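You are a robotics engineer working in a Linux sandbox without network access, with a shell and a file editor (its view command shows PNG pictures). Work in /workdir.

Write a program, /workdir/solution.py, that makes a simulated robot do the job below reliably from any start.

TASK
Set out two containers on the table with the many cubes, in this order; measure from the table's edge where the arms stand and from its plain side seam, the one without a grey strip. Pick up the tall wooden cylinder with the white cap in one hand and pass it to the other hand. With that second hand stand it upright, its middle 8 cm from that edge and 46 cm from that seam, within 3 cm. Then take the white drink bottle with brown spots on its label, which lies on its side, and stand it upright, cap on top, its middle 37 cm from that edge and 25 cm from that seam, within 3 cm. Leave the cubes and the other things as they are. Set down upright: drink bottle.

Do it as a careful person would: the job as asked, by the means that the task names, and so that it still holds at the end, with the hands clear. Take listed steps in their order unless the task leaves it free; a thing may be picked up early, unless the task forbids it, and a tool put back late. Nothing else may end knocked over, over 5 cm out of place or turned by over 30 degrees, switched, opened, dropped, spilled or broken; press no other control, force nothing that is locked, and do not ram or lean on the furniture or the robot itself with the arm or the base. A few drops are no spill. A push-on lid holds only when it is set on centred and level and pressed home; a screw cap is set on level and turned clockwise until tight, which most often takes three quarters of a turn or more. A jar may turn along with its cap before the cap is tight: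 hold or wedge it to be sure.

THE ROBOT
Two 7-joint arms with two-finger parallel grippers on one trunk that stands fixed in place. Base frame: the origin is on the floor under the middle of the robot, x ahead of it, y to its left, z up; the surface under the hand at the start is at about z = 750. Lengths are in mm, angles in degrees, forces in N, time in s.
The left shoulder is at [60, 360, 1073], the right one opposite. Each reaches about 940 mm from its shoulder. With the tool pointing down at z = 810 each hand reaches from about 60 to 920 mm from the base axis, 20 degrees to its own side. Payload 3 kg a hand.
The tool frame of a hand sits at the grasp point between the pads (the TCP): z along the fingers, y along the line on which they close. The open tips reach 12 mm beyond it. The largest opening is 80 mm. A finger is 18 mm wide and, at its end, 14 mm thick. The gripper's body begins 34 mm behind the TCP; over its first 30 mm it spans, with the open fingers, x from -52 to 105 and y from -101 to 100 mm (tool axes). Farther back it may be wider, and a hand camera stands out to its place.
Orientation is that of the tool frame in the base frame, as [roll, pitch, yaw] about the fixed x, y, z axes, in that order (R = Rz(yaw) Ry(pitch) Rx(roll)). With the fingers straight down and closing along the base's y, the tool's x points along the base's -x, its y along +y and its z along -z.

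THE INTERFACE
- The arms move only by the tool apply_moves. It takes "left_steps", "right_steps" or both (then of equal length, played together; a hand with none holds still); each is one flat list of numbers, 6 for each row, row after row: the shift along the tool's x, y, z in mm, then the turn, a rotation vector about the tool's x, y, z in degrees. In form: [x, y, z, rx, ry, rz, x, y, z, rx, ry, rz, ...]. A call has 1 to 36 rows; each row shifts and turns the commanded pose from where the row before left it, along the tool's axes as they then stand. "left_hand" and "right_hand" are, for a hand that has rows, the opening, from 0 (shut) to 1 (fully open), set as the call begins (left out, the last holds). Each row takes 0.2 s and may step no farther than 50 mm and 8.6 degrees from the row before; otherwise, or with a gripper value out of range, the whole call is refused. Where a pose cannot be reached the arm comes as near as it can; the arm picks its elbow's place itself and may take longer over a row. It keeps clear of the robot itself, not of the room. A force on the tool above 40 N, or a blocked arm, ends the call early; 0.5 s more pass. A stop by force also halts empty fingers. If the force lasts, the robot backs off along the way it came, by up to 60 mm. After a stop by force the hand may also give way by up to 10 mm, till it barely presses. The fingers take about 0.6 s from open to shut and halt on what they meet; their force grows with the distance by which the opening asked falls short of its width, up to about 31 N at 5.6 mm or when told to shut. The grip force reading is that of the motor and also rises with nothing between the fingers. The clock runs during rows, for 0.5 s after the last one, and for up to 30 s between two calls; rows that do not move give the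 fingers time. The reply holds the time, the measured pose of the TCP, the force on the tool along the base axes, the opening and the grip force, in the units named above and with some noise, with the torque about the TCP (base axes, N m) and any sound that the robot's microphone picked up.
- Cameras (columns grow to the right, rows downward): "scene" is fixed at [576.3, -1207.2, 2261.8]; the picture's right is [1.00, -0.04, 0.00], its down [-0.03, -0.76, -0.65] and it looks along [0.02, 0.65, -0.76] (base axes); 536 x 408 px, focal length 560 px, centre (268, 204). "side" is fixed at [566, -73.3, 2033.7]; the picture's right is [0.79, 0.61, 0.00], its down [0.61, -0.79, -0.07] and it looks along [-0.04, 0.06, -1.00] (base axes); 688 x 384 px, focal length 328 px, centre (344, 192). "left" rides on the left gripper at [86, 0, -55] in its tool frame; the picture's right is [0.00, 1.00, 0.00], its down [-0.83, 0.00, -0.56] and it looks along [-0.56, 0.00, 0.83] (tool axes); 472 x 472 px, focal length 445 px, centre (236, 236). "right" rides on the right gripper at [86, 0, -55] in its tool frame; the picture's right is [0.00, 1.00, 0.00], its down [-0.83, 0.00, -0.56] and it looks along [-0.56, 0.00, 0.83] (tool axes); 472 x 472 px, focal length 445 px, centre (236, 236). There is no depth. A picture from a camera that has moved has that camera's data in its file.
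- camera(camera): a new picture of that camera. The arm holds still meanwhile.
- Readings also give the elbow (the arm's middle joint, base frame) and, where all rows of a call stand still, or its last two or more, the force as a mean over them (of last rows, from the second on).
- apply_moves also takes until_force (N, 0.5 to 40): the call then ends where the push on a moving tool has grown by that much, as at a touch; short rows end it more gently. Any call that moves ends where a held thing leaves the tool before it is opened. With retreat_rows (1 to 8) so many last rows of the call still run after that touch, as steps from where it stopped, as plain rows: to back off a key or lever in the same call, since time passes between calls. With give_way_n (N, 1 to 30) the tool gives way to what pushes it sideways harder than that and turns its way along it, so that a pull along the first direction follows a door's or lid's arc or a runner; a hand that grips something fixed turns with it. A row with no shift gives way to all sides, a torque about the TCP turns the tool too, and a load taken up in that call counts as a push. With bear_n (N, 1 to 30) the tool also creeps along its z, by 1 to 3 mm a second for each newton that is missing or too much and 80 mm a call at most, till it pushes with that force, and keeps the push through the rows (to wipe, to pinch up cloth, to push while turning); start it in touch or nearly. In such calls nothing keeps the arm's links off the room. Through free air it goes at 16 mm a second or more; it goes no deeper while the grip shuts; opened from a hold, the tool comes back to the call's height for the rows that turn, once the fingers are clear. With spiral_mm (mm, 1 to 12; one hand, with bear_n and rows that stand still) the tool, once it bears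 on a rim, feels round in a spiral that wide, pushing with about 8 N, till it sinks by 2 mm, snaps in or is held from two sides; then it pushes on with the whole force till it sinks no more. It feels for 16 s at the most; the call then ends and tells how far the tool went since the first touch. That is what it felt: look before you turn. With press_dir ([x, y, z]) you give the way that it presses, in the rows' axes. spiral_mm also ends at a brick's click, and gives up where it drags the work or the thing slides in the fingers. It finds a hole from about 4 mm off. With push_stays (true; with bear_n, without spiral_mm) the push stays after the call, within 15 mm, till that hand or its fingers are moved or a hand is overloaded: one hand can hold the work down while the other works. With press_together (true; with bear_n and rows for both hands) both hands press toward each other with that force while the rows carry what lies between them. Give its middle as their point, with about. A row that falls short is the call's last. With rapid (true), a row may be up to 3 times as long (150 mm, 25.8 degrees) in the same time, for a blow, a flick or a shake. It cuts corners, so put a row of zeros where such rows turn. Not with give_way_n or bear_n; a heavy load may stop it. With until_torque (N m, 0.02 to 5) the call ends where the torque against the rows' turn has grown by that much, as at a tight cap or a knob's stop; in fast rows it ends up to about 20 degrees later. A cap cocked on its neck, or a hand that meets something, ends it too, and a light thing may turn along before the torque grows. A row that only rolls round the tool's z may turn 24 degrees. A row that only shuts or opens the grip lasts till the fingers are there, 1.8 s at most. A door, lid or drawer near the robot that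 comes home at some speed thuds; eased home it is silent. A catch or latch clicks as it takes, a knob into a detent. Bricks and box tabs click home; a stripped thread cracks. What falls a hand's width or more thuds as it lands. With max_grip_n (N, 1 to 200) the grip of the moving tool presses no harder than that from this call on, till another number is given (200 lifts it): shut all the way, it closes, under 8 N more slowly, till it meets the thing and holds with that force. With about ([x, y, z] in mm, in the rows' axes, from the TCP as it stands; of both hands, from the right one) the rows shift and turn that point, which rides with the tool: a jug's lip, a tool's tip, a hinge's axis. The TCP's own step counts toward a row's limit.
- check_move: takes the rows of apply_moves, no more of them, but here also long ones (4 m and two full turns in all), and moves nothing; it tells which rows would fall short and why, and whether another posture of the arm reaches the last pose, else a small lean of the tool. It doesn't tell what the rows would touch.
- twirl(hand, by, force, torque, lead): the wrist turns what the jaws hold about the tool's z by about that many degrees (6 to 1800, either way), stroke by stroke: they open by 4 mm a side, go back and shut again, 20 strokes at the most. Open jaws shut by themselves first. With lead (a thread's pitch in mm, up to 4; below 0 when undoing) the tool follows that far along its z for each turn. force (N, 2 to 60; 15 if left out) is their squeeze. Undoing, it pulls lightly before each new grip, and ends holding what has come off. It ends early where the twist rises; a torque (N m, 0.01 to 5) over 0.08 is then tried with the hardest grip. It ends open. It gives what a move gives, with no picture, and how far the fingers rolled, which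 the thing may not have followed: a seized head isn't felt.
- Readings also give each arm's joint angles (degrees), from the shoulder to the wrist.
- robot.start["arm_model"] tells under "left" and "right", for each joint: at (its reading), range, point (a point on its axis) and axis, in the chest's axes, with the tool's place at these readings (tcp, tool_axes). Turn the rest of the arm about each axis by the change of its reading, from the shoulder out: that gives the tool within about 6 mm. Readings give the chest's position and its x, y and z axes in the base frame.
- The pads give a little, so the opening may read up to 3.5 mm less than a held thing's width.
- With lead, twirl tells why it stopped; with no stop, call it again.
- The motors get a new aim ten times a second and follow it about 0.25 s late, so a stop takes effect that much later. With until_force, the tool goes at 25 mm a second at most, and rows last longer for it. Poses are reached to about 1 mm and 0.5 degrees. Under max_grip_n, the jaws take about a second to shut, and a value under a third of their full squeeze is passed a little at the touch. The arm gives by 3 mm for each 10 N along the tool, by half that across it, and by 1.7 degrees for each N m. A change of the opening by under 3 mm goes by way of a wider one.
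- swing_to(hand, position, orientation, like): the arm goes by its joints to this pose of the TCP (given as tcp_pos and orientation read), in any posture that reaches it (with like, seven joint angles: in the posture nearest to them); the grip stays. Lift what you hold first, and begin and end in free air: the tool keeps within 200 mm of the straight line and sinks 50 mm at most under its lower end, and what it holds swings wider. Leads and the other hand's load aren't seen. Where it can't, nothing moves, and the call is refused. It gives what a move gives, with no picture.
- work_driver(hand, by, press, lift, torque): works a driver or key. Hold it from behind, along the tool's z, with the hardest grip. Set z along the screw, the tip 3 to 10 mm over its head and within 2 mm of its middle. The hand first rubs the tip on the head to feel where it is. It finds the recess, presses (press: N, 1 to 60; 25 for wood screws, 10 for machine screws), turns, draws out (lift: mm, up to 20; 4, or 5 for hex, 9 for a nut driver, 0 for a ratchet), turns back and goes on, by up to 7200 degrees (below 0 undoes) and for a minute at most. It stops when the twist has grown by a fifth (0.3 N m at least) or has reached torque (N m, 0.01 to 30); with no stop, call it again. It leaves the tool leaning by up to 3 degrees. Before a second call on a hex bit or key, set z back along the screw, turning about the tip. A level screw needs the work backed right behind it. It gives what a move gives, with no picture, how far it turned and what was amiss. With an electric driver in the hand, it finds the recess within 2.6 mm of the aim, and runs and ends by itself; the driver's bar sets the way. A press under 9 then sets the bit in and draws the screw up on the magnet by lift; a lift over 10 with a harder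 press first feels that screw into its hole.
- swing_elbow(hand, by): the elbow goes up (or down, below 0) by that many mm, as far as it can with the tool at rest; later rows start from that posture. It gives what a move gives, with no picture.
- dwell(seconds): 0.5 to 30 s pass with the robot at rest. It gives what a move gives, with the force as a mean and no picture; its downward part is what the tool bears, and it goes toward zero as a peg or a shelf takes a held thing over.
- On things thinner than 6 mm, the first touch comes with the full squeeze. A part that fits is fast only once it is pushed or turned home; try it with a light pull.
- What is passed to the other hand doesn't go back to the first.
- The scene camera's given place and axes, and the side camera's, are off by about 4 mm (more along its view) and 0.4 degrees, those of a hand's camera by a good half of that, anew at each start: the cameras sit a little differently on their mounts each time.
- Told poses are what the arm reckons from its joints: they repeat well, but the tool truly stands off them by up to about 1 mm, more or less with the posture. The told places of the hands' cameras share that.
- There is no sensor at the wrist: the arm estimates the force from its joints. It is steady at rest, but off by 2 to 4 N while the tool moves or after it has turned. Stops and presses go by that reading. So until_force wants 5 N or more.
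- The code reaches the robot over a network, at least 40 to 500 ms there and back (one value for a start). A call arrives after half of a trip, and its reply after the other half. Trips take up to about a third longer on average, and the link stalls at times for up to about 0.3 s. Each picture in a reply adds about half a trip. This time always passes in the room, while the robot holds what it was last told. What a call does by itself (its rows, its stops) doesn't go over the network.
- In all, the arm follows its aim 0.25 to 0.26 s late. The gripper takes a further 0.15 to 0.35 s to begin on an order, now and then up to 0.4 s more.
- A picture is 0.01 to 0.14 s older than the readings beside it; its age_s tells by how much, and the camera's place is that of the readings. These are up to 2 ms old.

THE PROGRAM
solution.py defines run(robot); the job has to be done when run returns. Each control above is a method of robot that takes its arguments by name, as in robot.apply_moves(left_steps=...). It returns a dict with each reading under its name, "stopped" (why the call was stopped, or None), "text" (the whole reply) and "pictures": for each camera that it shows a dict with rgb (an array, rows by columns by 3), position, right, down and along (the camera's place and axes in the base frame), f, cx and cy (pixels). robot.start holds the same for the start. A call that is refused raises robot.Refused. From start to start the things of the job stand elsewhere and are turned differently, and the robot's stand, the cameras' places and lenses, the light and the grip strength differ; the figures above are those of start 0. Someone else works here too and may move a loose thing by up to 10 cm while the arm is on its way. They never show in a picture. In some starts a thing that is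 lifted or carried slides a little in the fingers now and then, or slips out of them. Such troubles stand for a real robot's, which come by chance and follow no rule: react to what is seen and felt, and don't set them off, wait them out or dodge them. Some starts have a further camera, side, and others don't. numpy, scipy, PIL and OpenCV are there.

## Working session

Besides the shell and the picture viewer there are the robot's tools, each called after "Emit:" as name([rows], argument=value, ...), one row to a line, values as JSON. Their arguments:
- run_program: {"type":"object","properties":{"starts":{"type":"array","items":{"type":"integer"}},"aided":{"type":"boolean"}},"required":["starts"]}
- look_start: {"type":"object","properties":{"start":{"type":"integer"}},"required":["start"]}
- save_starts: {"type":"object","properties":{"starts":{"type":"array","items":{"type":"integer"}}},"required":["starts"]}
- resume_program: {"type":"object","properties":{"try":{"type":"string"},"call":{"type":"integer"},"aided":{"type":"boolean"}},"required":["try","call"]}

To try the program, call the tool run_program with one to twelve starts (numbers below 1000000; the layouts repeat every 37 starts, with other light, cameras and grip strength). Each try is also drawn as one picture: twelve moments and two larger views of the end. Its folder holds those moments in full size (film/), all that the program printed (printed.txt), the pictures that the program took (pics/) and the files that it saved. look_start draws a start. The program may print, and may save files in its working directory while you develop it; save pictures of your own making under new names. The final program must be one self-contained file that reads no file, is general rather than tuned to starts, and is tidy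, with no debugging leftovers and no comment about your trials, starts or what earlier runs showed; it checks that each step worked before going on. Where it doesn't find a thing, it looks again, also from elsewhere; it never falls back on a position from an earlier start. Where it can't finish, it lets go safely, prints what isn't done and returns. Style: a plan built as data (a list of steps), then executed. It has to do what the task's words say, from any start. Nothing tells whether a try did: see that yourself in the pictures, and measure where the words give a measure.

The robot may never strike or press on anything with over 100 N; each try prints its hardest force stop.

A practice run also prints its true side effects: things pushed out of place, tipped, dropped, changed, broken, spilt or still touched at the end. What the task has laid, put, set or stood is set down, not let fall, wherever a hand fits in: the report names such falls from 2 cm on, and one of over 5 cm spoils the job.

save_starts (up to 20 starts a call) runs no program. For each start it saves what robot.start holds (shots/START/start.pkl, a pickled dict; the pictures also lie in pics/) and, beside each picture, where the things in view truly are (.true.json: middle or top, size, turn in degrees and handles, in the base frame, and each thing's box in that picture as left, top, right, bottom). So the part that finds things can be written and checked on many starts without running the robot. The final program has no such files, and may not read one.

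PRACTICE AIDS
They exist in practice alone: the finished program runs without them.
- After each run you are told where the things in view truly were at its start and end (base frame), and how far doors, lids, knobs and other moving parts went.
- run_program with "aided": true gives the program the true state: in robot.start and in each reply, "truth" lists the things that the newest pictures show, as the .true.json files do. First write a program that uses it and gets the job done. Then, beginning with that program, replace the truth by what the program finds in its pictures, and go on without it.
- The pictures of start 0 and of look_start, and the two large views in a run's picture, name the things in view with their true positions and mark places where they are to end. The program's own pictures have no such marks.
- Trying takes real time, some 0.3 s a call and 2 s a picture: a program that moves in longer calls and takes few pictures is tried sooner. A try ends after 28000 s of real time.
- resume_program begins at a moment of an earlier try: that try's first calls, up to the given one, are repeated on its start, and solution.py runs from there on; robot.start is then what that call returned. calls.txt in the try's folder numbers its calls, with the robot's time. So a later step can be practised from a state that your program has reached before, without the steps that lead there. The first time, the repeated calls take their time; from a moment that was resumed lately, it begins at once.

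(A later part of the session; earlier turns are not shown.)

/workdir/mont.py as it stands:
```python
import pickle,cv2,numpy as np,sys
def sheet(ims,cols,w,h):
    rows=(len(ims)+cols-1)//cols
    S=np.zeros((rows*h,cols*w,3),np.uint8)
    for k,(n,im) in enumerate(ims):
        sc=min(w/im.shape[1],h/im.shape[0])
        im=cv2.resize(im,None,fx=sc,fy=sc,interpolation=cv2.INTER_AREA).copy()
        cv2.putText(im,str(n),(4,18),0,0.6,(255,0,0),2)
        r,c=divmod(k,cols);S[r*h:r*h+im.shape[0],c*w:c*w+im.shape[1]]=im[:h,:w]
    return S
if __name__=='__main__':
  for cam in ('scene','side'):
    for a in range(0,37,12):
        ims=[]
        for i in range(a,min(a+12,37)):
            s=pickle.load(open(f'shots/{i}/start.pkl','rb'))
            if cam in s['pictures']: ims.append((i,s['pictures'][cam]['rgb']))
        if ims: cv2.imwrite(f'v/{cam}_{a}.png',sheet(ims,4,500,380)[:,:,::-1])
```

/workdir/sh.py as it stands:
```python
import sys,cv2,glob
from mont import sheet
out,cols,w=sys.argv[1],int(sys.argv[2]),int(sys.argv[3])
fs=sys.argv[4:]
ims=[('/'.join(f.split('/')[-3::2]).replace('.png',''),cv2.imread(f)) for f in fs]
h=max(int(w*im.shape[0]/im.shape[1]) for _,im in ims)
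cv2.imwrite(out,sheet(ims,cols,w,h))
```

Emit:
run_program(starts=[1,2,3,4,5,6], aided=true)

```text
start 1: the program ran to its end; ended at 89 s after 58 calls; force stops 0; side effects: none; picture: runs/007_start1/film.png
truly, at the start (base frame, mm): wooden cylinder middle [958.0, -253.0, 868.0], turned 18.0 degrees; middle table top [680.0, -100.0, 750.0], turned 90.0 degrees; hazelnut drink bottle middle [414.0, -257.0, 779.0], turned -129.0 degrees; bottle cap middle [473.0, -306.0, 778.0], turned -129.0 degrees; cube middle [444.0, -370.0, 762.0], turned 141.0 degrees; cube middle [553.0, -420.0, 762.0], turned 108.0 degrees; cube middle [517.0, -294.0, 762.0], turned 96.0 degrees; cube middle [560.0, 119.0, 787.0], turned 113.0 degrees; rolling pin handle middle [427.0, 67.0, 770.0], turned to 0.0 degrees (shut 0.0, open 360.0); toy rolling pin middle [427.0, 67.0, 770.0], turned -21.0 degrees; cube middle [376.0, -475.0, 762.0], turned 123.0 degrees; cube middle [612.0, -487.0, 762.0], turned 139.0 degrees; cube middle [527.0, 112.0, 762.0], turned 105.0 degrees; glue bottle middle [570.0, 11.0, 774.0], turned -88.0 degrees; yellow spindle middle [557.0, 230.0, 811.0], turned 90.0 degrees; cube middle [561.0, 119.0, 762.0], turned 104.0 degrees
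truly, at the end (base frame, mm): wooden cylinder middle [346.0, -35.0, 868.0], turned 44.0 degrees; middle table top [680.0, -100.0, 750.0], turned 90.0 degrees; hazelnut drink bottle middle [620.0, -249.0, 831.0], turned -76.0 degrees; bottle cap middle [620.0, -249.0, 907.0], turned -76.0 degrees; cube middle [517.0, -294.0, 762.0], turned 96.0 degrees; cube middle [553.0, -420.0, 762.0], turned 108.0 degrees; cube middle [720.0, -326.0, 762.0], turned 97.0 degrees; cube middle [444.0, -370.0, 762.0], turned 141.0 degrees; cube middle [691.0, -182.0, 762.0], turned 115.0 degrees; cube middle [612.0, -487.0, 762.0], turned 139.0 degrees; cube middle [715.0, -440.0, 762.0], turned 154.0 degrees; cube middle [744.0, -209.0, 762.0], turned 126.0 degrees; cube middle [590.0, -97.0, 787.0], turned 148.0 degrees; cube middle [439.0, -158.0, 762.0], turned 148.0 degrees; cube middle [591.0, -99.0, 762.0], turned 103.0 degrees; plain wooden block middle [788.0, -398.0, 767.0], turned 119.0 degrees
truly, parts that move: rolling pin handle turns from 0 (shut) to 360 (open) degrees: 0 at the start, 0 to 0 on the way, 0 at the end
 782.6] [179.8, 12.1, -39.1] q [23.8, 14.6, -7.3, 153.0, 31.5, 22.8, -154.5] F [-1.6, -1.0, 0.3] [0.12, -0.19, 0.19] w 79.6 0.1 None []
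grip right 65.6 [419.8, -262.6, 782.0] [179.7, 12.1, -39.2] q [23.7, 14.6, -7.3, 153.0, 31.5, 22.7, -154.5] F [-3.0, -2.0, -0.1] [0.2, -0.31, 0.06] w 56.2 36.5 None []
go right 68.7 [419.6, -261.6, 931.8] [-179.9, 11.9, -39.0] q [22.9, -13.0, -11.1, 154.8, 9.6, 45.8, -135.9] F [-3.0, -1.3, 0.2] [0.09, -0.24, 0.02] w 56.2 36.6 None []
grip right 70.0 [419.6, -261.5, 931.8] [-179.8, 11.9, -39.0] q [23.0, -13.0, -11.1, 154.8, 9.6, 45.7, -135.9] F [-2.9, -1.4, -0.1] [0.09, -0.24, 0.04] w 56.2 37.2 None []
   TRUTH hazelnut drink bottle [413.0, -257.0, 928.0] -129.0 90
route right 1
swing right 72.8 [447.7, -239.6, 917.4] [151.0, 18.9, -128.5] q [18.2, -2.5, -11.8, 147.6, 42.0, 53.1, -81.3] F [-0.7, -0.7, 1.4] [-0.25, -0.2, 0.08] w 56.2 37.4 None []
swing right 75.1 [516.5, -221.8, 918.6] [126.4, -21.5, 161.5] q [5.3, 7.8, -4.2, 140.7, 74.7, 60.1, -26.9] F [0.8, -1.1, 1.8] [-0.38, 0.07, 0.09] w 56.2 37.1 None []
swing right 77.2 [619.4, -252.8, 929.5] [179.7, -77.8, 60.5] q [-4.1, 18.2, -0.4, 133.4, 106.9, 67.5, 27.7] F [3.3, -2.6, 0.6] [-0.37, 0.25, 0.41] w 56.2 37.0 None []
   TRUTH hazelnut drink bottle [621.0, -250.0, 921.0] -75.0 0
go right 79.2 [617.3, -252.3, 863.6] [-179.1, -78.0, 59.0] q [-4.7, 27.8, -0.1, 130.6, 109.5, 69.7, 21.0] F [3.8, -2.5, 0.5] [-0.15, 0.21, 0.51] w 56.2 37.3 None []
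go right 82.1 [618.7, -252.2, 838.9] [179.8, -78.3, 60.1] q [-5.1, 32.0, 0.1, 128.6, 110.2, 70.8, 18.5] F [-0.4, 0.1, -0.8] [-0.08, -0.09, -0.03] w 56.2 36.7 stopped in row 11 (right hand): the force on the tool changed by as much as was asked; the commanded pose now lies on the row's line, as far along as the tool got []
grip right 83.3 [618.7, -252.2, 838.9] [179.7, -78.3, 60.1] q [-5.1, 32.0, 0.1, 128.6, 110.2, 70.8, 18.5] F [-0.2, 0.0, -0.8] [-0.11, -0.1, -0.01] w 56.2 36.8 None []
grip right 84.6 [618.7, -252.2, 838.9] [179.7, -78.3, 60.1] q [-5.1, 32.0, 0.1, 128.6, 110.2, 70.8, 18.5] F [0.1, 0.0, -1.3] [-0.08, -0.1, 0.01] w 79.9 0.1 None []
go right 86.3 [583.7, -313.4, 839.1] [179.5, -78.4, 60.3] q [-10.0, 29.8, -3.9, 133.2, 103.2, 75.8, 17.3] F [-1.8, 2.6, -0.3] [-0.15, -0.13, -0.42] w 79.9 0.0 None []
   TRUTH hazelnut drink bottle [620.0, -249.0, 831.0] -76.0 0
go right 88.0 [584.0, -313.3, 939.4] [-180.0, -78.3, 59.8] q [-9.5, 13.7, -4.0, 138.8, 100.0, 72.7, 27.8] F [1.0, -0.4, -1.2] [0.06, 0.01, -0.09] w 79.9 0.0 None []

start 2: the program ran to its end; ended at 82 s after 58 calls; force stops 0; side effects: none; picture: runs/007_start2/film.png
truly, at the start (base frame, mm): wooden cylinder middle [901.0, 7.0, 868.0], turned -64.0 degrees; middle table top [680.0, 150.0, 750.0], turned 90.0 degrees; hazelnut drink bottle middle [414.0, -7.0, 779.0], turned -129.0 degrees; glue bottle middle [570.0, 261.0, 774.0], turned -88.0 degrees; cube middle [560.0, 369.0, 787.0], turned 113.0 degrees; cube middle [553.0, -170.0, 762.0], turned 108.0 degrees; cube middle [612.0, -237.0, 762.0], turned 139.0 degrees; cube middle [590.0, 153.0, 787.0], turned 148.0 degrees; nozzle cap middle [667.0, 264.0, 773.0], turned -88.0 degrees; cube middle [527.0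, 362.0, 762.0], turned 105.0 degrees; cube middle [553.0, 171.0, 762.0], turned 132.0 degrees; cube middle [561.0, 369.0, 762.0], turned 104.0 degrees; cube middle [444.0, -120.0, 762.0], turned 141.0 degrees; toy rolling pin middle [426.0, 317.0, 770.0], turned -21.0 degrees; rolling pin handle middle [426.0, 317.0, 770.0], turned to 0.0 degrees (shut 0.0, open 360.0); bottle cap middle [473.0, -56.0, 778.0], turned -129.0 degrees
truly, at the end (base frame, mm): wooden cylinder middle [331.0, 210.0, 868.0], turned -45.0 degrees; middle table top [680.0, 150.0, 750.0], turned 90.0 degrees; hazelnut drink bottle middle [621.0, 1.0, 831.0], turned -144.0 degrees; bottle cap middle [621.0, 1.0, 907.0], turned -144.0 degrees; cube middle [517.0, -44.0, 762.0], turned 96.0 degrees; cube middle [590.0, 153.0, 787.0], turned 148.0 degrees; cube middle [439.0, 92.0, 762.0], turned 148.0 degrees; cube middle [591.0, 151.0, 762.0], turned 103.0 degrees; cube middle [691.0, 68.0, 762.0], turned 115.0 degrees; cube middle [553.0, 171.0, 762.0], turned 132.0 degrees; cube middle [444.0, -120.0, 762.0], turned 141.0 degrees; cube middle [422.0, 143.0, 762.0], turned 147.0 degrees; cube middle [553.0, -170.0, 762.0], turned 108.0 degrees; cube middle [720.0, -76.0, 762.0], turned 97.0 degrees; cube middle [743.0, 41.0, 762.0], turned 126.0 degrees; cube middle [347.0, -43.0, 762.0], turned 130.0 degrees
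truly, parts that move: rolling pin handle turns from 0 (shut) to 360 (open) degrees: 0 at the start, 0 to 0 on the way, 0 at the end
, -12.0, 780.9] [179.9, 12.1, -39.4] q [17.9, 27.8, 22.5, 134.3, 4.0, 22.6, -106.1] F [1.7, -3.6, -5.8] [0.49, 0.22, -0.32] w 56.3 21.8 None []
go right 63.2 [420.4, -12.4, 932.0] [180.0, 12.1, -39.0] q [11.6, 5.8, 29.7, 134.7, 13.3, 43.1, -109.8] F [2.9, -2.9, -8.4] [0.45, 0.39, -0.38] w 56.3 21.7 None []
grip right 64.3 [420.5, -12.3, 931.8] [180.0, 12.1, -38.9] q [11.6, 5.8, 29.7, 134.7, 13.3, 43.1, -109.8] F [2.8, -2.7, -7.5] [0.47, 0.32, -0.37] w 56.3 21.5 None []
   TRUTH hazelnut drink bottle [415.0, -7.0, 929.0] -129.0 90
route right 2
swing right 66.3 [410.3, -22.8, 923.3] [168.7, -7.8, -30.5] q [12.3, 8.4, 34.6, 131.9, -18.7, 52.3, -88.9] F [3.9, -1.0, -7.0] [-0.1, 0.33, -0.45] w 56.3 21.7 None []
swing right 67.9 [441.2, -21.9, 942.4] [166.1, -33.4, -22.3] q [13.2, 10.8, 39.2, 129.4, -50.3, 60.8, -68.3] F [2.7, -0.8, -6.3] [-0.27, -0.19, -0.66] w 56.3 22.2 None []
swing right 69.5 [539.5, -25.2, 935.8] [169.1, -56.7, -15.6] q [18.1, 20.1, 30.8, 124.1, -84.8, 64.5, -52.0] F [2.3, 1.2, -5.9] [-0.31, -0.24, -0.65] w 56.3 21.2 None []
swing right 71.0 [617.1, 0.8, 928.9] [179.0, -78.0, -9.1] q [22.3, 29.4, 23.1, 119.0, -119.9, 68.1, -35.6] F [2.5, 2.3, -6.7] [-0.13, -0.62, -0.79] w 56.3 21.5 None []
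   TRUTH hazelnut drink bottle [620.0, 1.0, 922.0] -145.0 0
go right 72.8 [617.4, 0.5, 864.2] [-179.7, -77.9, -10.1] q [24.3, 37.9, 21.0, 116.2, -123.7, 71.3, -30.7] F [1.7, 1.0, -6.3] [-0.05, -0.45, -0.65] w 56.3 21.8 None []
go right 75.7 [617.2, 1.1, 837.4] [-179.7, -77.9, -10.1] q [25.4, 41.5, 20.0, 114.5, -124.9, 72.6, -29.1] F [1.9, 0.1, 0.4] [-0.03, -0.11, 0.03] w 56.3 22.1 stopped in row 12 (right hand): the force on the tool changed by as much as was asked; the commanded pose now lies on the row's line, as far along as the tool got []
grip right 76.9 [617.3, 1.0, 837.4] [-179.7, -77.9, -10.2] q [25.4, 41.5, 20.0, 114.5, -124.9, 72.6, -29.1] F [1.8, 0.3, 0.5] [-0.07, -0.11, -0.01] w 56.3 22.0 None []
grip right 78.1 [617.2, 1.0, 837.2] [-178.4, -78.3, -11.4] q [25.5, 41.7, 19.9, 114.6, -125.2, 73.0, -28.6] F [1.2, 0.5, -0.4] [-0.03, -0.17, -0.04] w 80.1 0.0 None []
go right 79.8 [547.9, 12.5, 839.2] [-178.3, -78.3, -11.5] q [29.4, 38.0, 22.6, 122.4, -120.0, 78.6, -25.7] F [1.0, 1.0, 0.7] [0.0, 0.06, -0.04] w 80.1 0.0 None []
   TRUTH hazelnut drink bottle [621.0, 1.0, 831.0] -144.0 0
go right 81.3 [548.2, 12.8, 939.0] [-178.7, -78.2, -11.1] q [27.0, 23.3, 24.8, 127.1, -114.1, 72.0, -33.1] F [1.2, 0.3, -0.4] [0.0, -0.07, -0.24] w 80.1 0.0 None []

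start 3: the program ran to its end; ended at 79 s after 57 calls; force stops 0; side effects: none; picture: runs/007_start3/film.png
truly, at the start (base frame, mm): wooden cylinder middle [711.0, -57.0, 868.0], turned 141.0 degrees; middle table top [730.0, 100.0, 750.0], turned 90.0 degrees; hazelnut drink bottle middle [464.0, -57.0, 779.0], turned -129.0 degrees; white cylinder cap middle [711.0, -57.0, 977.0], turned 141.0 degrees; toy rolling pin middle [477.0, 267.0, 770.0], turned -21.0 degrees; rolling pin handle middle [477.0, 267.0, 770.0], turned to 0.0 degrees (shut 0.0, open 360.0); cube middle [494.0, -170.0, 762.0], turned 141.0 degrees; bottle cap middle [523.0, -106.0, 778.0], turned -129.0 degrees; cube middle [610.0, 319.0, 787.0], turned 113.0 degrees; cube middle [426.0, -275.0, 762.0], turned 123.0 degrees; glue bottle middle [620.0, 211.0, 774.0], turned -88.0 degrees; cube middle [603.0, -220.0, 762.0], turned 108.0 degrees; cube middle [577.0, 312.0, 762.0], turned 105.0 degrees; cube middle [367.0, -256.0, 762.0], turned 117.0 degrees; cube middle [567.0, -94.0, 762.0], turned 96.0 degrees; cube middle [611.0, 319.0, 762.0], turned 104.0 degrees
truly, at the end (base frame, mm): wooden cylinder middle [379.0, 156.0, 868.0], turned 121.0 degrees; middle table top [730.0, 100.0, 750.0], turned 90.0 degrees; hazelnut drink bottle middle [668.0, -49.0, 831.0], turned -145.0 degrees; bottle cap middle [668.0, -49.0, 907.0], turned -145.0 degrees; cube middle [567.0, -94.0, 762.0], turned 96.0 degrees; cube middle [640.0, 103.0, 787.0], turned 148.0 degrees; cube middle [489.0, 42.0, 762.0], turned 148.0 degrees; cube middle [641.0, 101.0, 762.0], turned 103.0 degrees; cube middle [741.0, 18.0, 762.0], turned 115.0 degrees; cube middle [603.0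, 121.0, 762.0], turned 132.0 degrees; cube middle [494.0, -170.0, 762.0], turned 141.0 degrees; cube middle [472.0, 93.0, 762.0], turned 147.0 degrees; cube middle [603.0, -220.0, 762.0], turned 108.0 degrees; cube middle [770.0, -126.0, 762.0], turned 97.0 degrees; cube middle [793.0, -9.0, 762.0], turned 126.0 degrees; cube middle [397.0, -93.0, 762.0], turned 130.0 degrees
truly, parts that move: rolling pin handle turns from 0 (shut) to 360 (open) degrees: 0 at the start, 0 to 0 on the way, 0 at the end
80.0, 12.1, -38.9] q [-1.4, 31.6, 32.1, 131.8, -11.6, 26.1, -102.9] F [-0.2, 2.9, -0.4] [-0.4, 0.28, -0.09] w 56.4 21.9 None []
go right 59.8 [470.0, -62.6, 932.2] [180.0, 12.1, -39.0] q [-13.8, 9.4, 47.1, 132.5, 6.5, 45.0, -112.6] F [1.3, 2.6, -1.8] [-0.23, 0.47, -0.18] w 56.4 22.0 None []
grip right 61.0 [469.9, -62.4, 932.1] [180.0, 12.1, -39.0] q [-13.8, 9.4, 47.1, 132.5, 6.5, 44.9, -112.6] F [0.3, 3.2, -1.4] [-0.32, 0.29, -0.19] w 56.4 21.5 None []
   TRUTH hazelnut drink bottle [464.0, -57.0, 929.0] -129.0 90
route right 2
swing right 63.1 [465.9, -70.7, 927.3] [168.6, -8.1, -30.2] q [-11.0, 12.0, 50.2, 130.0, -26.1, 53.5, -92.0] F [0.4, 4.0, -1.6] [-0.53, 0.27, -0.1] w 56.4 22.6 None []
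swing right 64.7 [502.8, -67.7, 952.0] [165.3, -34.7, -22.0] q [-7.0, 14.1, 51.9, 127.7, -58.2, 61.6, -71.4] F [2.5, 3.9, -2.6] [-0.54, 0.39, -0.45] w 56.4 21.9 None []
swing right 66.3 [597.4, -74.3, 944.5] [169.1, -57.7, -15.7] q [0.4, 23.0, 41.1, 122.9, -93.6, 63.8, -54.4] F [2.2, 5.1, -1.1] [-0.42, 0.17, -0.54] w 56.1 22.0 None []
swing right 68.0 [666.5, -49.6, 929.4] [180.0, -78.2, -10.0] q [5.8, 32.5, 32.5, 118.1, -129.4, 67.0, -37.4] F [4.0, 6.1, -2.2] [-0.28, -0.08, -0.82] w 56.1 21.6 None []
   TRUTH hazelnut drink bottle [673.0, -50.0, 922.0] -145.0 4
go right 69.8 [667.0, -49.5, 863.1] [179.9, -78.1, -9.9] q [9.0, 41.1, 29.2, 115.2, -133.6, 71.1, -33.4] F [3.6, 5.8, -0.8] [-0.2, 0.04, -0.79] w 56.1 21.6 None []
go right 72.7 [668.5, -49.4, 839.8] [-179.2, -77.7, -10.8] q [10.0, 44.2, 28.1, 113.6, -134.7, 71.7, -32.2] F [-1.4, -0.8, 0.9] [-0.05, 0.0, 0.12] w 56.1 21.9 stopped in row 11 (right hand): the force on the tool changed by as much as was asked; the commanded pose now lies on the row's line, as far along as the tool got []
grip right 73.9 [667.7, -49.8, 839.5] [-179.2, -77.6, -10.8] q [10.0, 44.1, 28.1, 113.7, -134.7, 71.7, -32.1] F [-0.9, 0.1, -0.9] [-0.13, -0.05, 0.05] w 56.1 21.8 None []
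grip right 75.1 [667.7, -49.8, 839.5] [-179.2, -77.6, -10.8] q [10.0, 44.1, 28.1, 113.7, -134.7, 71.7, -32.1] F [-0.6, -0.1, -0.7] [-0.1, -0.04, 0.08] w 80.1 0.1 None []
go right 76.7 [597.7, -37.5, 839.1] [-179.0, -77.7, -11.0] q [13.2, 39.8, 30.2, 123.2, -130.1, 77.8, -28.3] F [-0.1, -1.4, -0.4] [0.06, 0.01, -0.05] w 80.1 0.0 None []
   TRUTH hazelnut drink bottle [668.0, -49.0, 831.0] -145.0 0
go right 78.3 [598.3, -36.8, 938.7] [-179.4, -77.5, -10.6] q [8.7, 25.3, 34.9, 127.4, -123.0, 70.0, -34.7] F [0.1, -1.1, -2.0] [-0.04, -0.11, -0.01] w 80.1 0.1 None []

start 4: the program ran to its end; ended at 80 s after 57 calls; force stops 0; side effects: none; picture: runs/007_start4/film.png
truly, at the start (base frame, mm): wooden cylinder middle [609.0, -120.0, 868.0], turned -121.0 degrees; middle table top [680.0, 100.0, 750.0], turned 90.0 degrees; hazelnut drink bottle middle [414.0, -57.0, 779.0], turned -129.0 degrees; white cylinder cap middle [609.0, -120.0, 977.0], turned -121.0 degrees; bottle cap middle [800.0, 371.0, 907.0], turned 65.0 degrees; cube middle [560.0, 319.0, 787.0], turned 113.0 degrees; nozzle cap middle [667.0, 214.0, 773.0], turned -88.0 degrees; glue bottle middle [570.0, 211.0, 774.0], turned -88.0 degrees; cube middle [604.0, 326.0, 762.0], turned 87.0 degrees; cube middle [685.0, 304.0, 762.0], turned 105.0 degrees; cube middle [561.0, 319.0, 762.0], turned 104.0 degrees; yellow spindle middle [557.0, 430.0, 811.0], turned 90.0 degrees; cube middle [590.0, 103.0, 787.0], turned 148.0 degrees; cube middle [527.0, 312.0, 762.0], turned 105.0 degrees; mango drink bottle middle [800.0, 371.0, 831.0], turned 65.0 degrees; cube middle [612.0, -287.0, 762.0], turned 139.0 degrees
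truly, at the end (base frame, mm): wooden cylinder middle [330.0, 160.0, 868.0], turned -152.0 degrees; middle table top [680.0, 100.0, 750.0], turned 90.0 degrees; hazelnut drink bottle middle [621.0, -49.0, 831.0], turned -145.0 degrees; bottle cap middle [621.0, -49.0, 907.0], turned -145.0 degrees; cube middle [517.0, -94.0, 762.0], turned 96.0 degrees; cube middle [590.0, 103.0, 787.0], turned 148.0 degrees; cube middle [439.0, 42.0, 762.0], turned 148.0 degrees; cube middle [591.0, 101.0, 762.0], turned 103.0 degrees; cube middle [691.0, 18.0, 762.0], turned 115.0 degrees; cube middle [553.0, 121.0, 762.0], turned 132.0 degrees; cube middle [444.0, -170.0, 762.0], turned 141.0 degrees; cube middle [422.0, 93.0, 762.0], turned 147.0 degrees; cube middle [553.0, -220.0, 762.0], turned 108.0 degrees; cube middle [720.0, -126.0, 762.0], turned 97.0 degrees; cube middle [743.0, -9.0, 762.0], turned 126.0 degrees; cube middle [347.0, -93.0, 762.0], turned 130.0 degrees
truly, parts that move: rolling pin handle turns from 0 (shut) to 360 (open) degrees: 0 at the start, 0 to 0 on the way, 0 at the end
82.1] [179.9, 12.0, -39.0] q [6.4, 25.7, 28.1, 140.1, -1.4, 20.9, -107.2] F [-0.4, 1.6, -0.9] [0.03, -0.32, -0.21] w 56.2 39.8 None []
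go right 60.8 [419.8, -62.4, 932.1] [179.8, 12.0, -39.0] q [-2.5, 0.5, 39.3, 140.3, 16.4, 43.6, -116.6] F [-0.7, 1.4, -2.0] [0.12, -0.25, -0.25] w 56.2 40.1 None []
grip right 61.9 [419.8, -62.2, 932.1] [179.9, 12.0, -39.0] q [-2.5, 0.6, 39.3, 140.3, 16.4, 43.5, -116.6] F [-0.7, 1.5, -2.1] [0.06, -0.2, -0.3] w 56.2 39.7 None []
   TRUTH hazelnut drink bottle [414.0, -57.0, 929.0] -129.0 90
route right 2
swing right 64.1 [406.2, -79.7, 917.9] [165.1, -7.4, -29.8] q [2.2, 3.8, 40.3, 138.2, -17.4, 52.6, -94.3] F [-0.6, 1.7, -0.9] [0.05, -0.28, -0.27] w 56.2 40.0 None []
swing right 65.7 [442.3, -85.8, 937.0] [158.6, -34.2, -18.6] q [2.4, 6.8, 45.6, 135.8, -51.4, 61.7, -72.1] F [0.3, 0.5, -0.6] [0.11, -0.37, -0.26] w 56.2 39.7 None []
swing right 67.3 [540.4, -85.0, 934.5] [160.6, -57.2, -9.1] q [6.6, 16.9, 37.9, 130.8, -88.3, 65.4, -53.5] F [0.3, 0.8, -1.1] [0.16, -0.44, -0.41] w 56.2 39.8 None []
swing right 69.0 [616.6, -49.5, 928.9] [-180.0, -78.1, -9.9] q [8.6, 27.1, 32.4, 125.9, -126.1, 69.4, -33.8] F [1.5, -1.0, -2.0] [0.38, -0.47, -0.19] w 56.2 40.3 None []
   TRUTH hazelnut drink bottle [621.0, -50.0, 922.0] -145.0 0
go right 70.7 [617.6, -49.3, 864.1] [-180.0, -78.2, -10.1] q [10.5, 36.8, 30.5, 123.2, -130.8, 74.9, -30.1] F [2.3, 0.3, -1.6] [0.25, -0.6, -0.25] w 56.2 39.5 None []
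go right 73.7 [617.9, -49.7, 838.8] [179.9, -78.1, -9.9] q [11.9, 40.4, 29.0, 121.7, -132.2, 76.4, -28.7] F [-0.7, -0.5, 0.0] [0.07, 0.07, 0.04] w 56.2 40.0 stopped in row 12 (right hand): the force on the tool changed by as much as was asked; the commanded pose now lies on the row's line, as far along as the tool got []
grip right 74.9 [617.9, -49.7, 838.8] [179.8, -78.1, -9.8] q [11.9, 40.4, 29.0, 121.7, -132.2, 76.4, -28.7] F [0.0, -1.1, -0.2] [0.11, 0.07, 0.12] w 56.2 39.8 None []
grip right 76.1 [617.9, -49.7, 838.8] [-178.6, -77.8, -11.5] q [11.7, 40.3, 29.1, 121.7, -132.2, 75.9, -28.5] F [-0.7, -1.6, -0.2] [0.15, 0.04, 0.13] w 80.0 0.0 None []
go right 77.7 [547.4, -37.4, 839.0] [-178.3, -77.8, -11.7] q [15.4, 36.8, 31.9, 129.9, -126.5, 81.8, -25.0] F [-1.5, -1.2, -1.0] [0.18, -0.01, 0.34] w 80.0 0.1 None []
   TRUTH hazelnut drink bottle [621.0, -49.0, 831.0] -145.0 0
go right 79.4 [547.8, -36.3, 938.2] [-178.7, -77.7, -11.3] q [10.4, 20.9, 37.2, 134.2, -119.1, 72.8, -31.7] F [-0.2, -1.3, -1.0] [0.09, -0.05, -0.13] w 80.0 0.0 None []

start 5: the program ran to its end; ended at 88 s after 57 calls; force stops 0; side effects: none; picture: runs/007_start5/film.png
truly, at the start (base frame, mm): wooden cylinder middle [941.0, -125.0, 868.0], turned -70.0 degrees; middle table top [680.0, 0.0, 750.0], turned 90.0 degrees; hazelnut drink bottle middle [414.0, -157.0, 779.0], turned -129.0 degrees; cube middle [560.0, 219.0, 787.0], turned 113.0 degrees; yellow spindle middle [557.0, 330.0, 811.0], turned 90.0 degrees; glue bottle middle [570.0, 111.0, 774.0], turned -88.0 degrees; cube middle [561.0, 219.0, 762.0], turned 104.0 degrees; cube middle [527.0, 212.0, 762.0], turned 105.0 degrees; cube middle [604.0, 226.0, 762.0], turned 87.0 degrees; bottle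 cap middle [800.0, 271.0, 907.0], turned 65.0 degrees; nozzle cap middle [667.0, 114.0, 773.0], turned -88.0 degrees; rolling pin handle middle [427.0, 167.0, 770.0], turned to 0.0 degrees (shut 0.0, open 360.0); toy rolling pin middle [427.0, 167.0, 770.0], turned -21.0 degrees; cube middle [685.0, 204.0, 762.0], turned 105.0 degrees; cube middle [480.0, 309.0, 762.0], turned 127.0 degrees; cube middle [590.0, 3.0, 787.0], turned 148.0 degrees
truly, at the end (base frame, mm): wooden cylinder middle [331.0, 63.0, 868.0], turned -50.0 degrees; middle table top [680.0, 0.0, 750.0], turned 90.0 degrees; hazelnut drink bottle middle [620.0, -150.0, 831.0], turned -65.0 degrees; bottle cap middle [620.0, -150.0, 907.0], turned -65.0 degrees; cube middle [517.0, -194.0, 762.0], turned 96.0 degrees; cube middle [553.0, -320.0, 762.0], turned 108.0 degrees; cube middle [720.0, -226.0, 762.0], turned 97.0 degrees; cube middle [444.0, -270.0, 762.0], turned 141.0 degrees; cube middle [691.0, -82.0, 762.0], turned 115.0 degrees; cube middle [612.0, -387.0, 762.0], turned 139.0 degrees; cube middle [715.0, -340.0, 762.0], turned 154.0 degrees; cube middle [744.0, -109.0, 762.0], turned 126.0 degrees; cube middle [590.0, 3.0, 787.0], turned 148.0 degrees; plain wooden block middle [788.0, -298.0, 767.0], turned 119.0 degrees; cube middle [591.0, 1.0, 762.0], turned 103.0 degrees; cube middle [772.0, -84.0, 762.0], turned 135.0 degrees
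truly, parts that move: rolling pin handle turns from 0 (shut) to 360 (open) degrees: 0 at the start, 0 to 0 on the way, 0 at the end
8, 781.6] [-179.9, 12.0, -39.0] q [11.2, 18.1, 15.4, 148.7, 18.7, 19.7, -132.8] F [1.8, -0.2, 1.0] [-0.09, 0.32, 0.53] w 79.9 0.0 None []
grip right 65.4 [420.7, -162.8, 781.6] [-179.9, 12.0, -39.0] q [11.3, 18.1, 15.4, 148.7, 18.6, 19.6, -132.8] F [2.1, 0.2, 0.6] [-0.12, 0.33, 0.57] w 56.3 37.9 None []
go right 68.2 [419.9, -161.8, 932.6] [-179.9, 12.0, -39.0] q [10.1, -7.7, 15.9, 149.2, 18.5, 44.8, -129.2] F [2.5, 0.3, -3.0] [-0.19, 0.51, 0.52] w 56.3 38.2 None []
grip right 69.5 [419.9, -161.8, 932.4] [-179.9, 12.0, -39.0] q [10.1, -7.7, 15.9, 149.2, 18.6, 44.8, -129.2] F [2.4, 0.5, -2.6] [-0.21, 0.47, 0.52] w 56.3 37.7 None []
   TRUTH hazelnut drink bottle [413.0, -156.0, 929.0] -129.0 90
route right 1
swing right 72.2 [454.2, -138.7, 917.6] [150.8, 19.9, -124.0] q [6.0, 2.5, 13.7, 142.2, 47.2, 49.9, -77.4] F [0.0, 1.3, -0.1] [-0.45, 0.13, 0.33] w 56.3 37.5 None []
swing right 74.4 [522.0, -125.4, 919.0] [125.3, -21.3, 169.7] q [-4.0, 12.7, 17.1, 134.8, 74.9, 55.6, -24.6] F [-4.0, 1.1, -0.3] [-0.35, -0.15, -0.4] w 56.3 38.4 None []
swing right 76.5 [618.9, -153.5, 929.8] [-179.9, -78.0, 69.8] q [-13.6, 22.7, 20.4, 128.1, 103.1, 60.5, 28.1] F [-5.1, 1.6, 0.0] [-0.3, -0.1, -0.76] w 56.3 38.2 None []
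   TRUTH hazelnut drink bottle [620.0, -151.0, 920.0] -65.0 0
go right 78.3 [619.2, -152.2, 863.6] [179.6, -78.0, 70.3] q [-12.7, 32.6, 19.1, 124.4, 103.7, 60.5, 21.1] F [-4.7, 1.3, 2.3] [-0.46, 0.05, -0.76] w 56.3 37.8 None []
go right 81.1 [619.6, -152.2, 839.9] [179.6, -78.0, 70.4] q [-12.4, 36.2, 18.5, 122.8, 103.8, 60.6, 19.0] F [-0.7, -0.9, 0.3] [-0.12, -0.11, -0.09] w 56.3 37.6 stopped in row 11 (right hand): the force on the tool changed by as much as was asked; the commanded pose now lies on the row's line, as far along as the tool got []
grip right 82.3 [618.8, -152.4, 840.0] [179.7, -78.0, 70.3] q [-12.4, 36.1, 18.5, 123.0, 103.8, 60.7, 19.0] F [0.0, -0.6, -0.8] [-0.04, -0.11, 0.02] w 56.3 37.7 None []
grip right 83.6 [618.8, -152.4, 840.0] [179.7, -78.0, 70.3] q [-12.4, 36.1, 18.5, 123.0, 103.8, 60.7, 19.0] F [0.0, -0.5, -1.0] [-0.05, -0.1, 0.02] w 79.9 0.1 None []
go right 85.2 [595.5, -219.1, 839.0] [179.6, -78.0, 70.4] q [-17.6, 33.2, 15.0, 128.0, 97.8, 66.0, 18.5] F [1.1, 0.2, -1.9] [0.04, -0.07, 0.26] w 79.9 0.0 None []
   TRUTH hazelnut drink bottle [620.0, -150.0, 831.0] -65.0 0
go right 87.1 [595.4, -218.9, 939.4] [-180.0, -77.9, 69.9] q [-18.5, 17.5, 16.6, 133.6, 97.0, 66.7, 29.2] F [0.6, 0.2, -2.3] [0.1, -0.06, 0.07] w 79.9 0.2 None []

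start 6: the program ran to its end; ended at 87 s after 57 calls; force stops 0; side effects: none; picture: runs/007_start6/film.png
truly, at the start (base frame, mm): wooden cylinder middle [864.0, -84.0, 868.0], turned 111.0 degrees; middle table top [680.0, 100.0, 750.0], turned 90.0 degrees; hazelnut drink bottle middle [414.0, -57.0, 779.0], turned -129.0 degrees; bottle cap middle [800.0, 371.0, 907.0], turned 65.0 degrees; cube middle [553.0, -220.0, 762.0], turned 108.0 degrees; cube middle [560.0, 318.0, 787.0], turned 113.0 degrees; cube middle [444.0, -170.0, 762.0], turned 141.0 degrees; cube middle [612.0, -287.0, 762.0], turned 139.0 degrees; bottle cap middle [473.0, -106.0, 778.0], turned -129.0 degrees; yellow spindle middle [557.0, 430.0, 811.0], turned 90.0 degrees; glue bottle middle [570.0, 211.0, 774.0], turned -88.0 degrees; cube middle [604.0, 326.0, 762.0], turned 87.0 degrees; nozzle cap middle [667.0, 214.0, 773.0], turned -88.0 degrees; cube middle [561.0, 318.0, 762.0], turned 104.0 degrees; cube middle [527.0, 312.0, 762.0], turned 105.0 degrees; cube middle [685.0, 304.0, 762.0], turned 104.0 degrees
truly, at the end (base frame, mm): wooden cylinder middle [328.0, 160.0, 868.0], turned 119.0 degrees; middle table top [680.0, 100.0, 750.0], turned 90.0 degrees; hazelnut drink bottle middle [415.0, -34.0, 779.0], turned -133.0 degrees; bottle cap middle [474.0, -82.0, 780.0], turned -133.0 degrees; cube middle [517.0, -94.0, 762.0], turned 96.0 degrees; cube middle [590.0, 103.0, 787.0], turned 148.0 degrees; cube middle [439.0, 42.0, 762.0], turned 148.0 degrees; cube middle [591.0, 101.0, 762.0], turned 103.0 degrees; cube middle [691.0, 17.0, 762.0], turned 115.0 degrees; cube middle [553.0, 120.0, 762.0], turned 132.0 degrees; cube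 middle [444.0, -170.0, 762.0], turned 141.0 degrees; cube middle [422.0, 93.0, 762.0], turned 147.0 degrees; cube middle [553.0, -220.0, 762.0], turned 108.0 degrees; cube middle [720.0, -126.0, 762.0], turned 97.0 degrees; cube middle [743.0, -9.0, 762.0], turned 126.0 degrees; cube middle [347.0, -93.0, 762.0], turned 130.0 degrees
truly, parts that move: rolling pin handle turns from 0 (shut) to 360 (open) degrees: 0 at the start, 0 to 0 on the way, 0 at the end
ut drink bottle [414.0, -57.0, 779.0] -129.0 90
go right 62.5 [419.3, -61.9, 781.3] [179.9, 12.1, -39.0] q [10.5, 24.9, 24.8, 140.2, 3.6, 20.8, -110.8] F [-0.7, -4.3, 3.4] [0.37, -0.09, 0.05] w 79.8 0.2 None []
grip right 64.3 [419.4, -62.1, 781.2] [179.9, 12.0, -39.0] q [10.5, 24.9, 24.8, 140.2, 3.6, 20.7, -110.8] F [-0.4, -4.4, 2.8] [0.4, -0.05, 0.07] w 56.1 35.0 None []
go right 66.6 [419.5, -62.0, 874.7] [-179.8, 12.1, -39.0] q [4.6, 9.4, 32.1, 141.7, 12.3, 33.8, -114.9] F [-0.6, -4.6, 3.8] [0.55, -0.02, -0.17] w 0.0 27.1 stopped in row 9 (right hand): the held thing left the tool; the commanded pose is now the measured one []
grip right 67.8 [419.7, -62.3, 873.8] [-179.9, 12.2, -39.0] q [4.6, 9.5, 32.1, 141.8, 12.3, 33.7, -114.9] F [-0.7, -4.8, 3.4] [0.54, 0.0, -0.11] w 0.0 27.0 None []
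   TRUTH hazelnut drink bottle [415.0, -34.0, 779.0] -133.0 90
route right 2
swing right 70.3 [465.3, -94.4, 906.6] [166.6, -14.8, -25.1] q [13.6, 8.4, 24.5, 135.0, -31.2, 47.6, -91.9] F [-1.3, -3.1, 1.7] [0.34, 0.13, 0.04] w 0.0 27.0 None []
swing right 72.4 [569.3, -116.0, 1005.4] [156.8, -54.0, -11.5] q [19.2, 7.7, 20.1, 127.8, -74.5, 61.7, -68.4] F [-2.4, -3.2, 0.2] [0.29, 0.21, 0.38] w 0.0 27.0 None []
swing right 74.4 [617.1, -49.6, 929.3] [178.8, -77.9, -8.8] q [23.6, 24.2, 16.6, 125.1, -122.6, 63.9, -31.1] F [0.6, -3.4, 1.5] [0.28, 0.36, 0.57] w 0.0 27.1 None []
   TRUTH hazelnut drink bottle [415.0, -34.0, 779.0] -133.0 90
go right 76.3 [616.8, -48.8, 863.6] [-178.9, -78.3, -11.2] q [25.4, 33.5, 15.3, 122.3, -126.2, 68.9, -25.5] F [-0.4, -3.5, 2.2] [0.31, 0.53, 0.42] w 0.0 27.5 None []
go right 79.9 [617.1, -49.7, 823.2] [-178.7, -77.8, -11.3] q [26.2, 39.2, 14.4, 119.9, -127.8, 70.5, -23.1] F [1.9, 0.0, 0.6] [0.0, 0.01, 0.18] w 0.0 27.4 None []
grip right 81.1 [617.1, -49.6, 823.4] [-178.7, -77.8, -11.4] q [26.2, 39.1, 14.4, 119.9, -127.8, 70.5, -23.1] F [1.7, 0.3, 0.2] [-0.02, -0.04, 0.19] w 0.0 27.8 None []
grip right 82.6 [616.9, -49.9, 823.3] [179.9, -77.7, -9.5] q [26.2, 39.0, 14.3, 120.0, -128.2, 70.2, -23.2] F [-0.3, 0.6, 0.4] [-0.02, 0.01, 0.15] w 79.5 0.1 None []
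go right 84.2 [548.6, -37.3, 839.1] [-179.8, -77.7, -9.7] q [29.7, 33.1, 17.5, 129.1, -122.3, 74.8, -21.6] F [1.2, 0.6, -1.2] [0.0, -0.27, -0.08] w 79.5 0.0 None []
   TRUTH hazelnut drink bottle [415.0, -34.0, 779.0] -133.0 90
go right 86.0 [547.1, -37.2, 938.7] [179.9, -77.6, -9.6] q [27.9, 17.6, 19.1, 133.9, -116.6, 67.3, -29.5] F [0.3, 1.1, -0.1] [-0.11, -0.07, -0.15] w 79.5 0.0 None []
```

```bash
cd /workdir; for s in 1 2 3 4 5 6; do echo "== $s"; grep -E "TRUTH|MOVED|left the" runs/007_start$s/printed.txt | sed 's/   TRUTH //; s/wooden cylinder/C/; s/hazelnut drink bottle/B/' | cut -c1-60 | tr '\n' '|'; echo; done; grep -vE "route" runs/007_start1/printed.txt | sed -n 4,42p | sed 's/ q \[[^]]*\]//' | cut -c1-130
```

```text
== 1
C [958.0, -253.0, 868.0] 18.0 0|C [957.0, -254.0, 938.0] 18.0 0|C [470.0, -81.0, 958.0] 68.0 0|C [470.0, -81.0, 958.0] 68.0 0|C [470.0, -81.0, 958.0] 68.0 0|C [330.0, -40.0, 947.0] 46.0 4|C [346.0, -35.0, 868.0] 44.0 0|B [414.0, -257.0, 779.0] -129.0 90|B [414.0, -257.0, 779.0] -129.0 90|B [413.0, -257.0, 928.0] -129.0 90|B [621.0, -250.0, 921.0] -75.0 0|B [620.0, -249.0, 831.0] -76.0 0|
== 2
C [901.0, 7.0, 868.0] -64.0 0|C [902.0, 7.0, 938.0] -65.0 0|C [470.0, 21.0, 957.0] -25.0 1|C [470.0, 21.0, 957.0] -25.0 1|C [472.0, 21.0, 957.0] -25.0 1|C [330.0, 212.0, 947.0] -45.0 1|C [331.0, 210.0, 868.0] -45.0 0|B [414.0, -7.0, 779.0] -129.0 90|B [414.0, -7.0, 779.0] -129.0 90|B [415.0, -7.0, 929.0] -129.0 90|B [620.0, 1.0, 922.0] -145.0 0|B [621.0, 1.0, 831.0] -144.0 0|
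== 3
C [711.0, -57.0, 868.0] 141.0 0|C [711.0, -58.0, 938.0] 141.0 1|C [470.0, -1.0, 958.0] 141.0 1|C [470.0, -1.0, 958.0] 141.0 1|C [470.0, -1.0, 958.0] 141.0 1|C [379.0, 158.0, 943.0] 122.0 1|C [379.0, 156.0, 868.0] 121.0 0|B [464.0, -57.0, 779.0] -129.0 90|B [464.0, -57.0, 779.0] -129.0 90|B [464.0, -57.0, 929.0] -129.0 90|B [673.0, -50.0, 922.0] -145.0 4|B [668.0, -49.0, 831.0] -145.0 0|
== 4
C [609.0, -120.0, 868.0] -121.0 0|C [610.0, -121.0, 938.0] -121.0 0|C [470.0, 0.0, 958.0] -132.0 0|C [470.0, 0.0, 958.0] -132.0 0|C [470.0, 0.0, 958.0] -132.0 0|C [330.0, 160.0, 948.0] -152.0 0|C [330.0, 160.0, 868.0] -152.0 0|B [414.0, -57.0, 779.0] -129.0 90|B [414.0, -57.0, 779.0] -129.0 90|B [414.0, -57.0, 929.0] -129.0 90|B [621.0, -50.0, 922.0] -145.0 0|B [621.0, -49.0, 831.0] -145.0 0|
== 5
C [941.0, -125.0, 868.0] -70.0 0|C [942.0, -124.0, 939.0] -70.0 0|C [470.0, -39.0, 958.0] -30.0 0|C [470.0, -39.0, 958.0] -30.0 0|C [470.0, -39.0, 958.0] -30.0 0|C [330.0, 62.0, 948.0] -50.0 1|C [331.0, 63.0, 868.0] -50.0 0|B [414.0, -157.0, 779.0] -129.0 90|B [414.0, -157.0, 779.0] -129.0 90|B [413.0, -156.0, 929.0] -129.0 90|B [620.0, -151.0, 920.0] -65.0 0|B [620.0, -150.0, 831.0] -65.0 0|
== 6
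C [864.0, -84.0, 868.0] 111.0 0|C [864.0, -84.0, 937.0] 112.0 0|C [469.0, 0.0, 955.0] 137.0 0|C [470.0, 0.0, 955.0] 137.0 0|C [470.0, 0.0, 955.0] 137.0 0|C [330.0, 160.0, 945.0] 119.0 1|C [328.0, 160.0, 868.0] 119.0 0|B [414.0, -57.0, 779.0] -129.0 90|B [414.0, -57.0, 779.0] -129.0 90|go right 66.6 [419.5, -62.0, 874.7] [-179.8, 12.1, -39.0] q |B [415.0, -34.0, 779.0] -133.0 90|B [415.0, -34.0, 779.0] -133.0 90|B [415.0, -34.0, 779.0] -133.0 90|
swing right 7.9 [712.8, -260.9, 1118.0] [132.1, -23.8, 145.2] F [1.4, -0.6, 0.2] [-0.19, 0.1, 0.13] w 79.9 0.0 None []
swing right 10.1 [873.4, -324.0, 940.3] [-179.2, -85.0, 39.0] F [3.8, -1.7, 1.2] [-0.24, 0.12, 0.4] w 79.9 0.1 None []
   TRUTH wooden cylinder [958.0, -253.0, 868.0] 18.0 0
go right 12.6 [958.7, -252.6, 940.1] [-179.6, -84.9, 39.7] F [2.8, -3.0, -1.1] [-0.15, -0.03, 0.39] w 79.9 0.1 None []
grip right 14.4 [958.3, -252.0, 940.0] [179.3, -85.0, 40.7] F [1.9, -1.6, -0.7] [-0.16, 0.01, 0.22] w 50.8 37.1 None []
go right 16.3 [957.8, -253.5, 1010.0] [179.3, -84.9, 40.7] F [4.2, -1.3, -0.6] [-0.25, 0.17, 0.25] w 50.8 37.4 None []
grip right 17.5 [957.8, -253.5, 1010.1] [179.5, -85.0, 40.5] F [3.8, -0.7, -0.7] [-0.26, 0.12, 0.22] w 50.8 37.0 None []
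   TRUTH wooden cylinder [957.0, -254.0, 938.0] 18.0 0
swing right 20.0 [762.5, -113.2, 1041.9] [160.9, -82.5, 87.4] F [3.6, -1.4, -1.1] [0.05, 0.12, 0.33] w 50.8 36.5 None []
swing right 22.1 [469.4, -80.2, 1029.9] [177.1, -84.9, 92.9] F [2.5, -0.8, -0.8] [-0.12, 0.09, 0.17] w 50.8 36.3 None []
   TRUTH wooden cylinder [470.0, -81.0, 958.0] 68.0 0
swing left 24.6 [406.7, 122.6, 1091.6] [-141.4, -41.7, -170.1] F [0.5, -0.1, 1.4] [0.0, 0.07, -0.51] w 79.9 0.0 None []
swing left 26.8 [470.2, 29.5, 978.3] [-178.6, -85.0, -91.4] F [-0.4, 0.4, 1.1] [-0.1, -0.04, -0.47] w 79.9 0.1 None []
   TRUTH wooden cylinder [470.0, -81.0, 958.0] 68.0 0
go left 29.3 [470.2, -79.2, 977.5] [176.6, -85.2, -86.7] F [-0.3, 1.6, 1.1] [-0.35, 0.08, -0.63] w 79.9 0.1 None []
grip left 31.1 [469.9, -79.6, 977.7] [177.0, -85.2, -87.1] F [-1.3, 0.6, 0.3] [-0.27, 0.15, -0.33] w 50.8 36.8 None []
 right 31.1 [470.0, -80.3, 1029.9] [176.9, -84.9, 93.0] F [3.8, -2.0, -0.9] [-0.2, 0.16, 0.27] w 50.8 37.1 None []
grip right 32.5 [470.0, -80.3, 1029.9] [176.9, -84.9, 93.0] F [2.9, -2.1, 0.1] [-0.18, 0.16, 0.15] w 79.6 0.1 None []
 left 32.5 [469.9, -79.6, 977.4] [176.9, -85.2, -86.9] F [-0.1, -0.2, 0.9] [-0.18, 0.05, -0.37] w 50.8 37.4 None []
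go right 34.4 [469.5, -190.1, 1030.2] [176.7, -84.9, 93.3] F [3.3, -1.4, -0.8] [-0.13, 0.23, 0.2] w 79.6 0.1 None []
   TRUTH wooden cylinder [470.0, -81.0, 958.0] 68.0 0
go right 36.3 [400.9, -329.9, 1150.2] [179.3, -84.8, 90.6] F [3.1, -2.1, -1.4] [-0.08, 0.22, 0.04] w 79.6 0.1 None []
swing left 37.9 [330.4, -40.3, 968.0] [178.9, -85.3, -108.9] F [0.0, 0.4, -0.7] [-0.44, 0.03, -0.5] w 50.4 36.5 None []
   TRUTH wooden cylinder [330.0, -40.0, 947.0] 46.0 4
go left 39.6 [330.4, -39.3, 912.8] [180.0, -84.6, -110.1] F [-1.0, 0.2, 1.2] [0.07, -0.25, -0.38] w 50.4 36.0 None []
go left 42.5 [330.2, -39.8, 889.6] [-179.1, -84.6, -110.9] F [-0.3, -0.4, -1.0] [-0.32, 0.32, -0.06] w 50.4 36.4 stopped in row 11
grip left 43.8 [330.2, -39.8, 889.6] [-179.2, -84.6, -110.9] F [-0.3, -0.6, -0.7] [-0.36, 0.26, -0.11] w 50.4 36.1 None []
grip left 45.0 [330.3, -39.8, 889.5] [177.4, -85.0, -107.5] F [-0.1, 0.3, -0.8] [-0.26, 0.18, 0.21] w 79.6 0.0 None []
go left 46.7 [353.2, 25.6, 888.4] [177.6, -85.0, -107.6] F [-0.9, -0.2, -0.9] [-0.19, 0.05, 0.19] w 79.6 0.1 None []
   TRUTH wooden cylinder [346.0, -35.0, 868.0] 44.0 0
go left 48.9 [352.8, 27.3, 1017.8] [-179.1, -85.1, -110.9] F [-1.1, -0.6, -0.7] [-0.33, -0.07, -0.05] w 79.6 0.1 None []
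swing left 50.9 [366.9, 165.3, 1090.9] [-144.9, -38.2, -173.0] F [-0.7, -0.6, -1.0] [-0.05, 0.09, 0.17] w 79.6 0.0 None []
swing left 52.9 [379.9, 380.8, 1200.2] [180.0, 0.1, -179.9] F [3.0, -1.4, -0.5] [0.17, 0.25, 0.32] w 79.6 0.1 None []
   TRUTH hazelnut drink bottle [414.0, -257.0, 779.0] -129.0 90
swing right 55.1 [393.8, -305.3, 1057.4] [124.7, -44.3, 164.1] F [1.6, -2.4, 1.7] [-0.31, 0.14, 0.18] w 79.6 0.0 None []
swing right 57.0 [388.5, -298.5, 985.1] [133.2, -5.0, -161.8] F [-0.1, -1.3, -0.4] [0.02, 0.06, 0.14] w 79.6 0.2 None []
swing right 59.0 [398.4, -291.0, 936.8] [157.0, 17.5, -106.8] F [-1.4, -1.8, -0.1] [-0.01, -0.21, 0.15] w 79.6 0.1 None []
swing right 60.9 [420.2, -261.8, 911.9] [-179.8, 12.0, -38.8] F [-1.7, -1.7, 0.9] [0.0, -0.39, 0.05] w 79.6 0.0 None []
   TRUTH hazelnut drink bottle [414.0, -257.0, 779.0] -129.0 90
```

```bash
cd /workdir; ls runs/007_start1/pics/*.png | tail -12 | tr '\n' ' '; ls runs/007_start1/film; python3 sh.py v/o.png 4 400 $(ls runs/007_start1/pics/*.png | grep -v 000_ | sed -n '5,7p')  $(ls runs/007_start3/pics/*.png | grep -v 000_ | sed -n '6p;10,12p') $(ls runs/007_start6/pics/*.png | grep -v 000_ | sed -n '10p')
```

```text
runs/007_start1/pics/017_right.png runs/007_start1/pics/021_left.png runs/007_start1/pics/027_right.png runs/007_start1/pics/031_left.png runs/007_start1/pics/038_left.png runs/007_start1/pics/043_side.png runs/007_start1/pics/050_right.png runs/007_start1/pics/056_right.png runs/007_start1/pics/061_right.png runs/007_start1/pics/068_right.png runs/007_start1/pics/071_right.png runs/007_start1/pics/072_scene.png 00_0s.png
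01_5s.png
02_18s.png
03_25s.png
04_36s.png
05_42s.png
06_55s.png
07_61s.png
08_75s.png
09_82s.png
10_88s.png
11_89s.png
```

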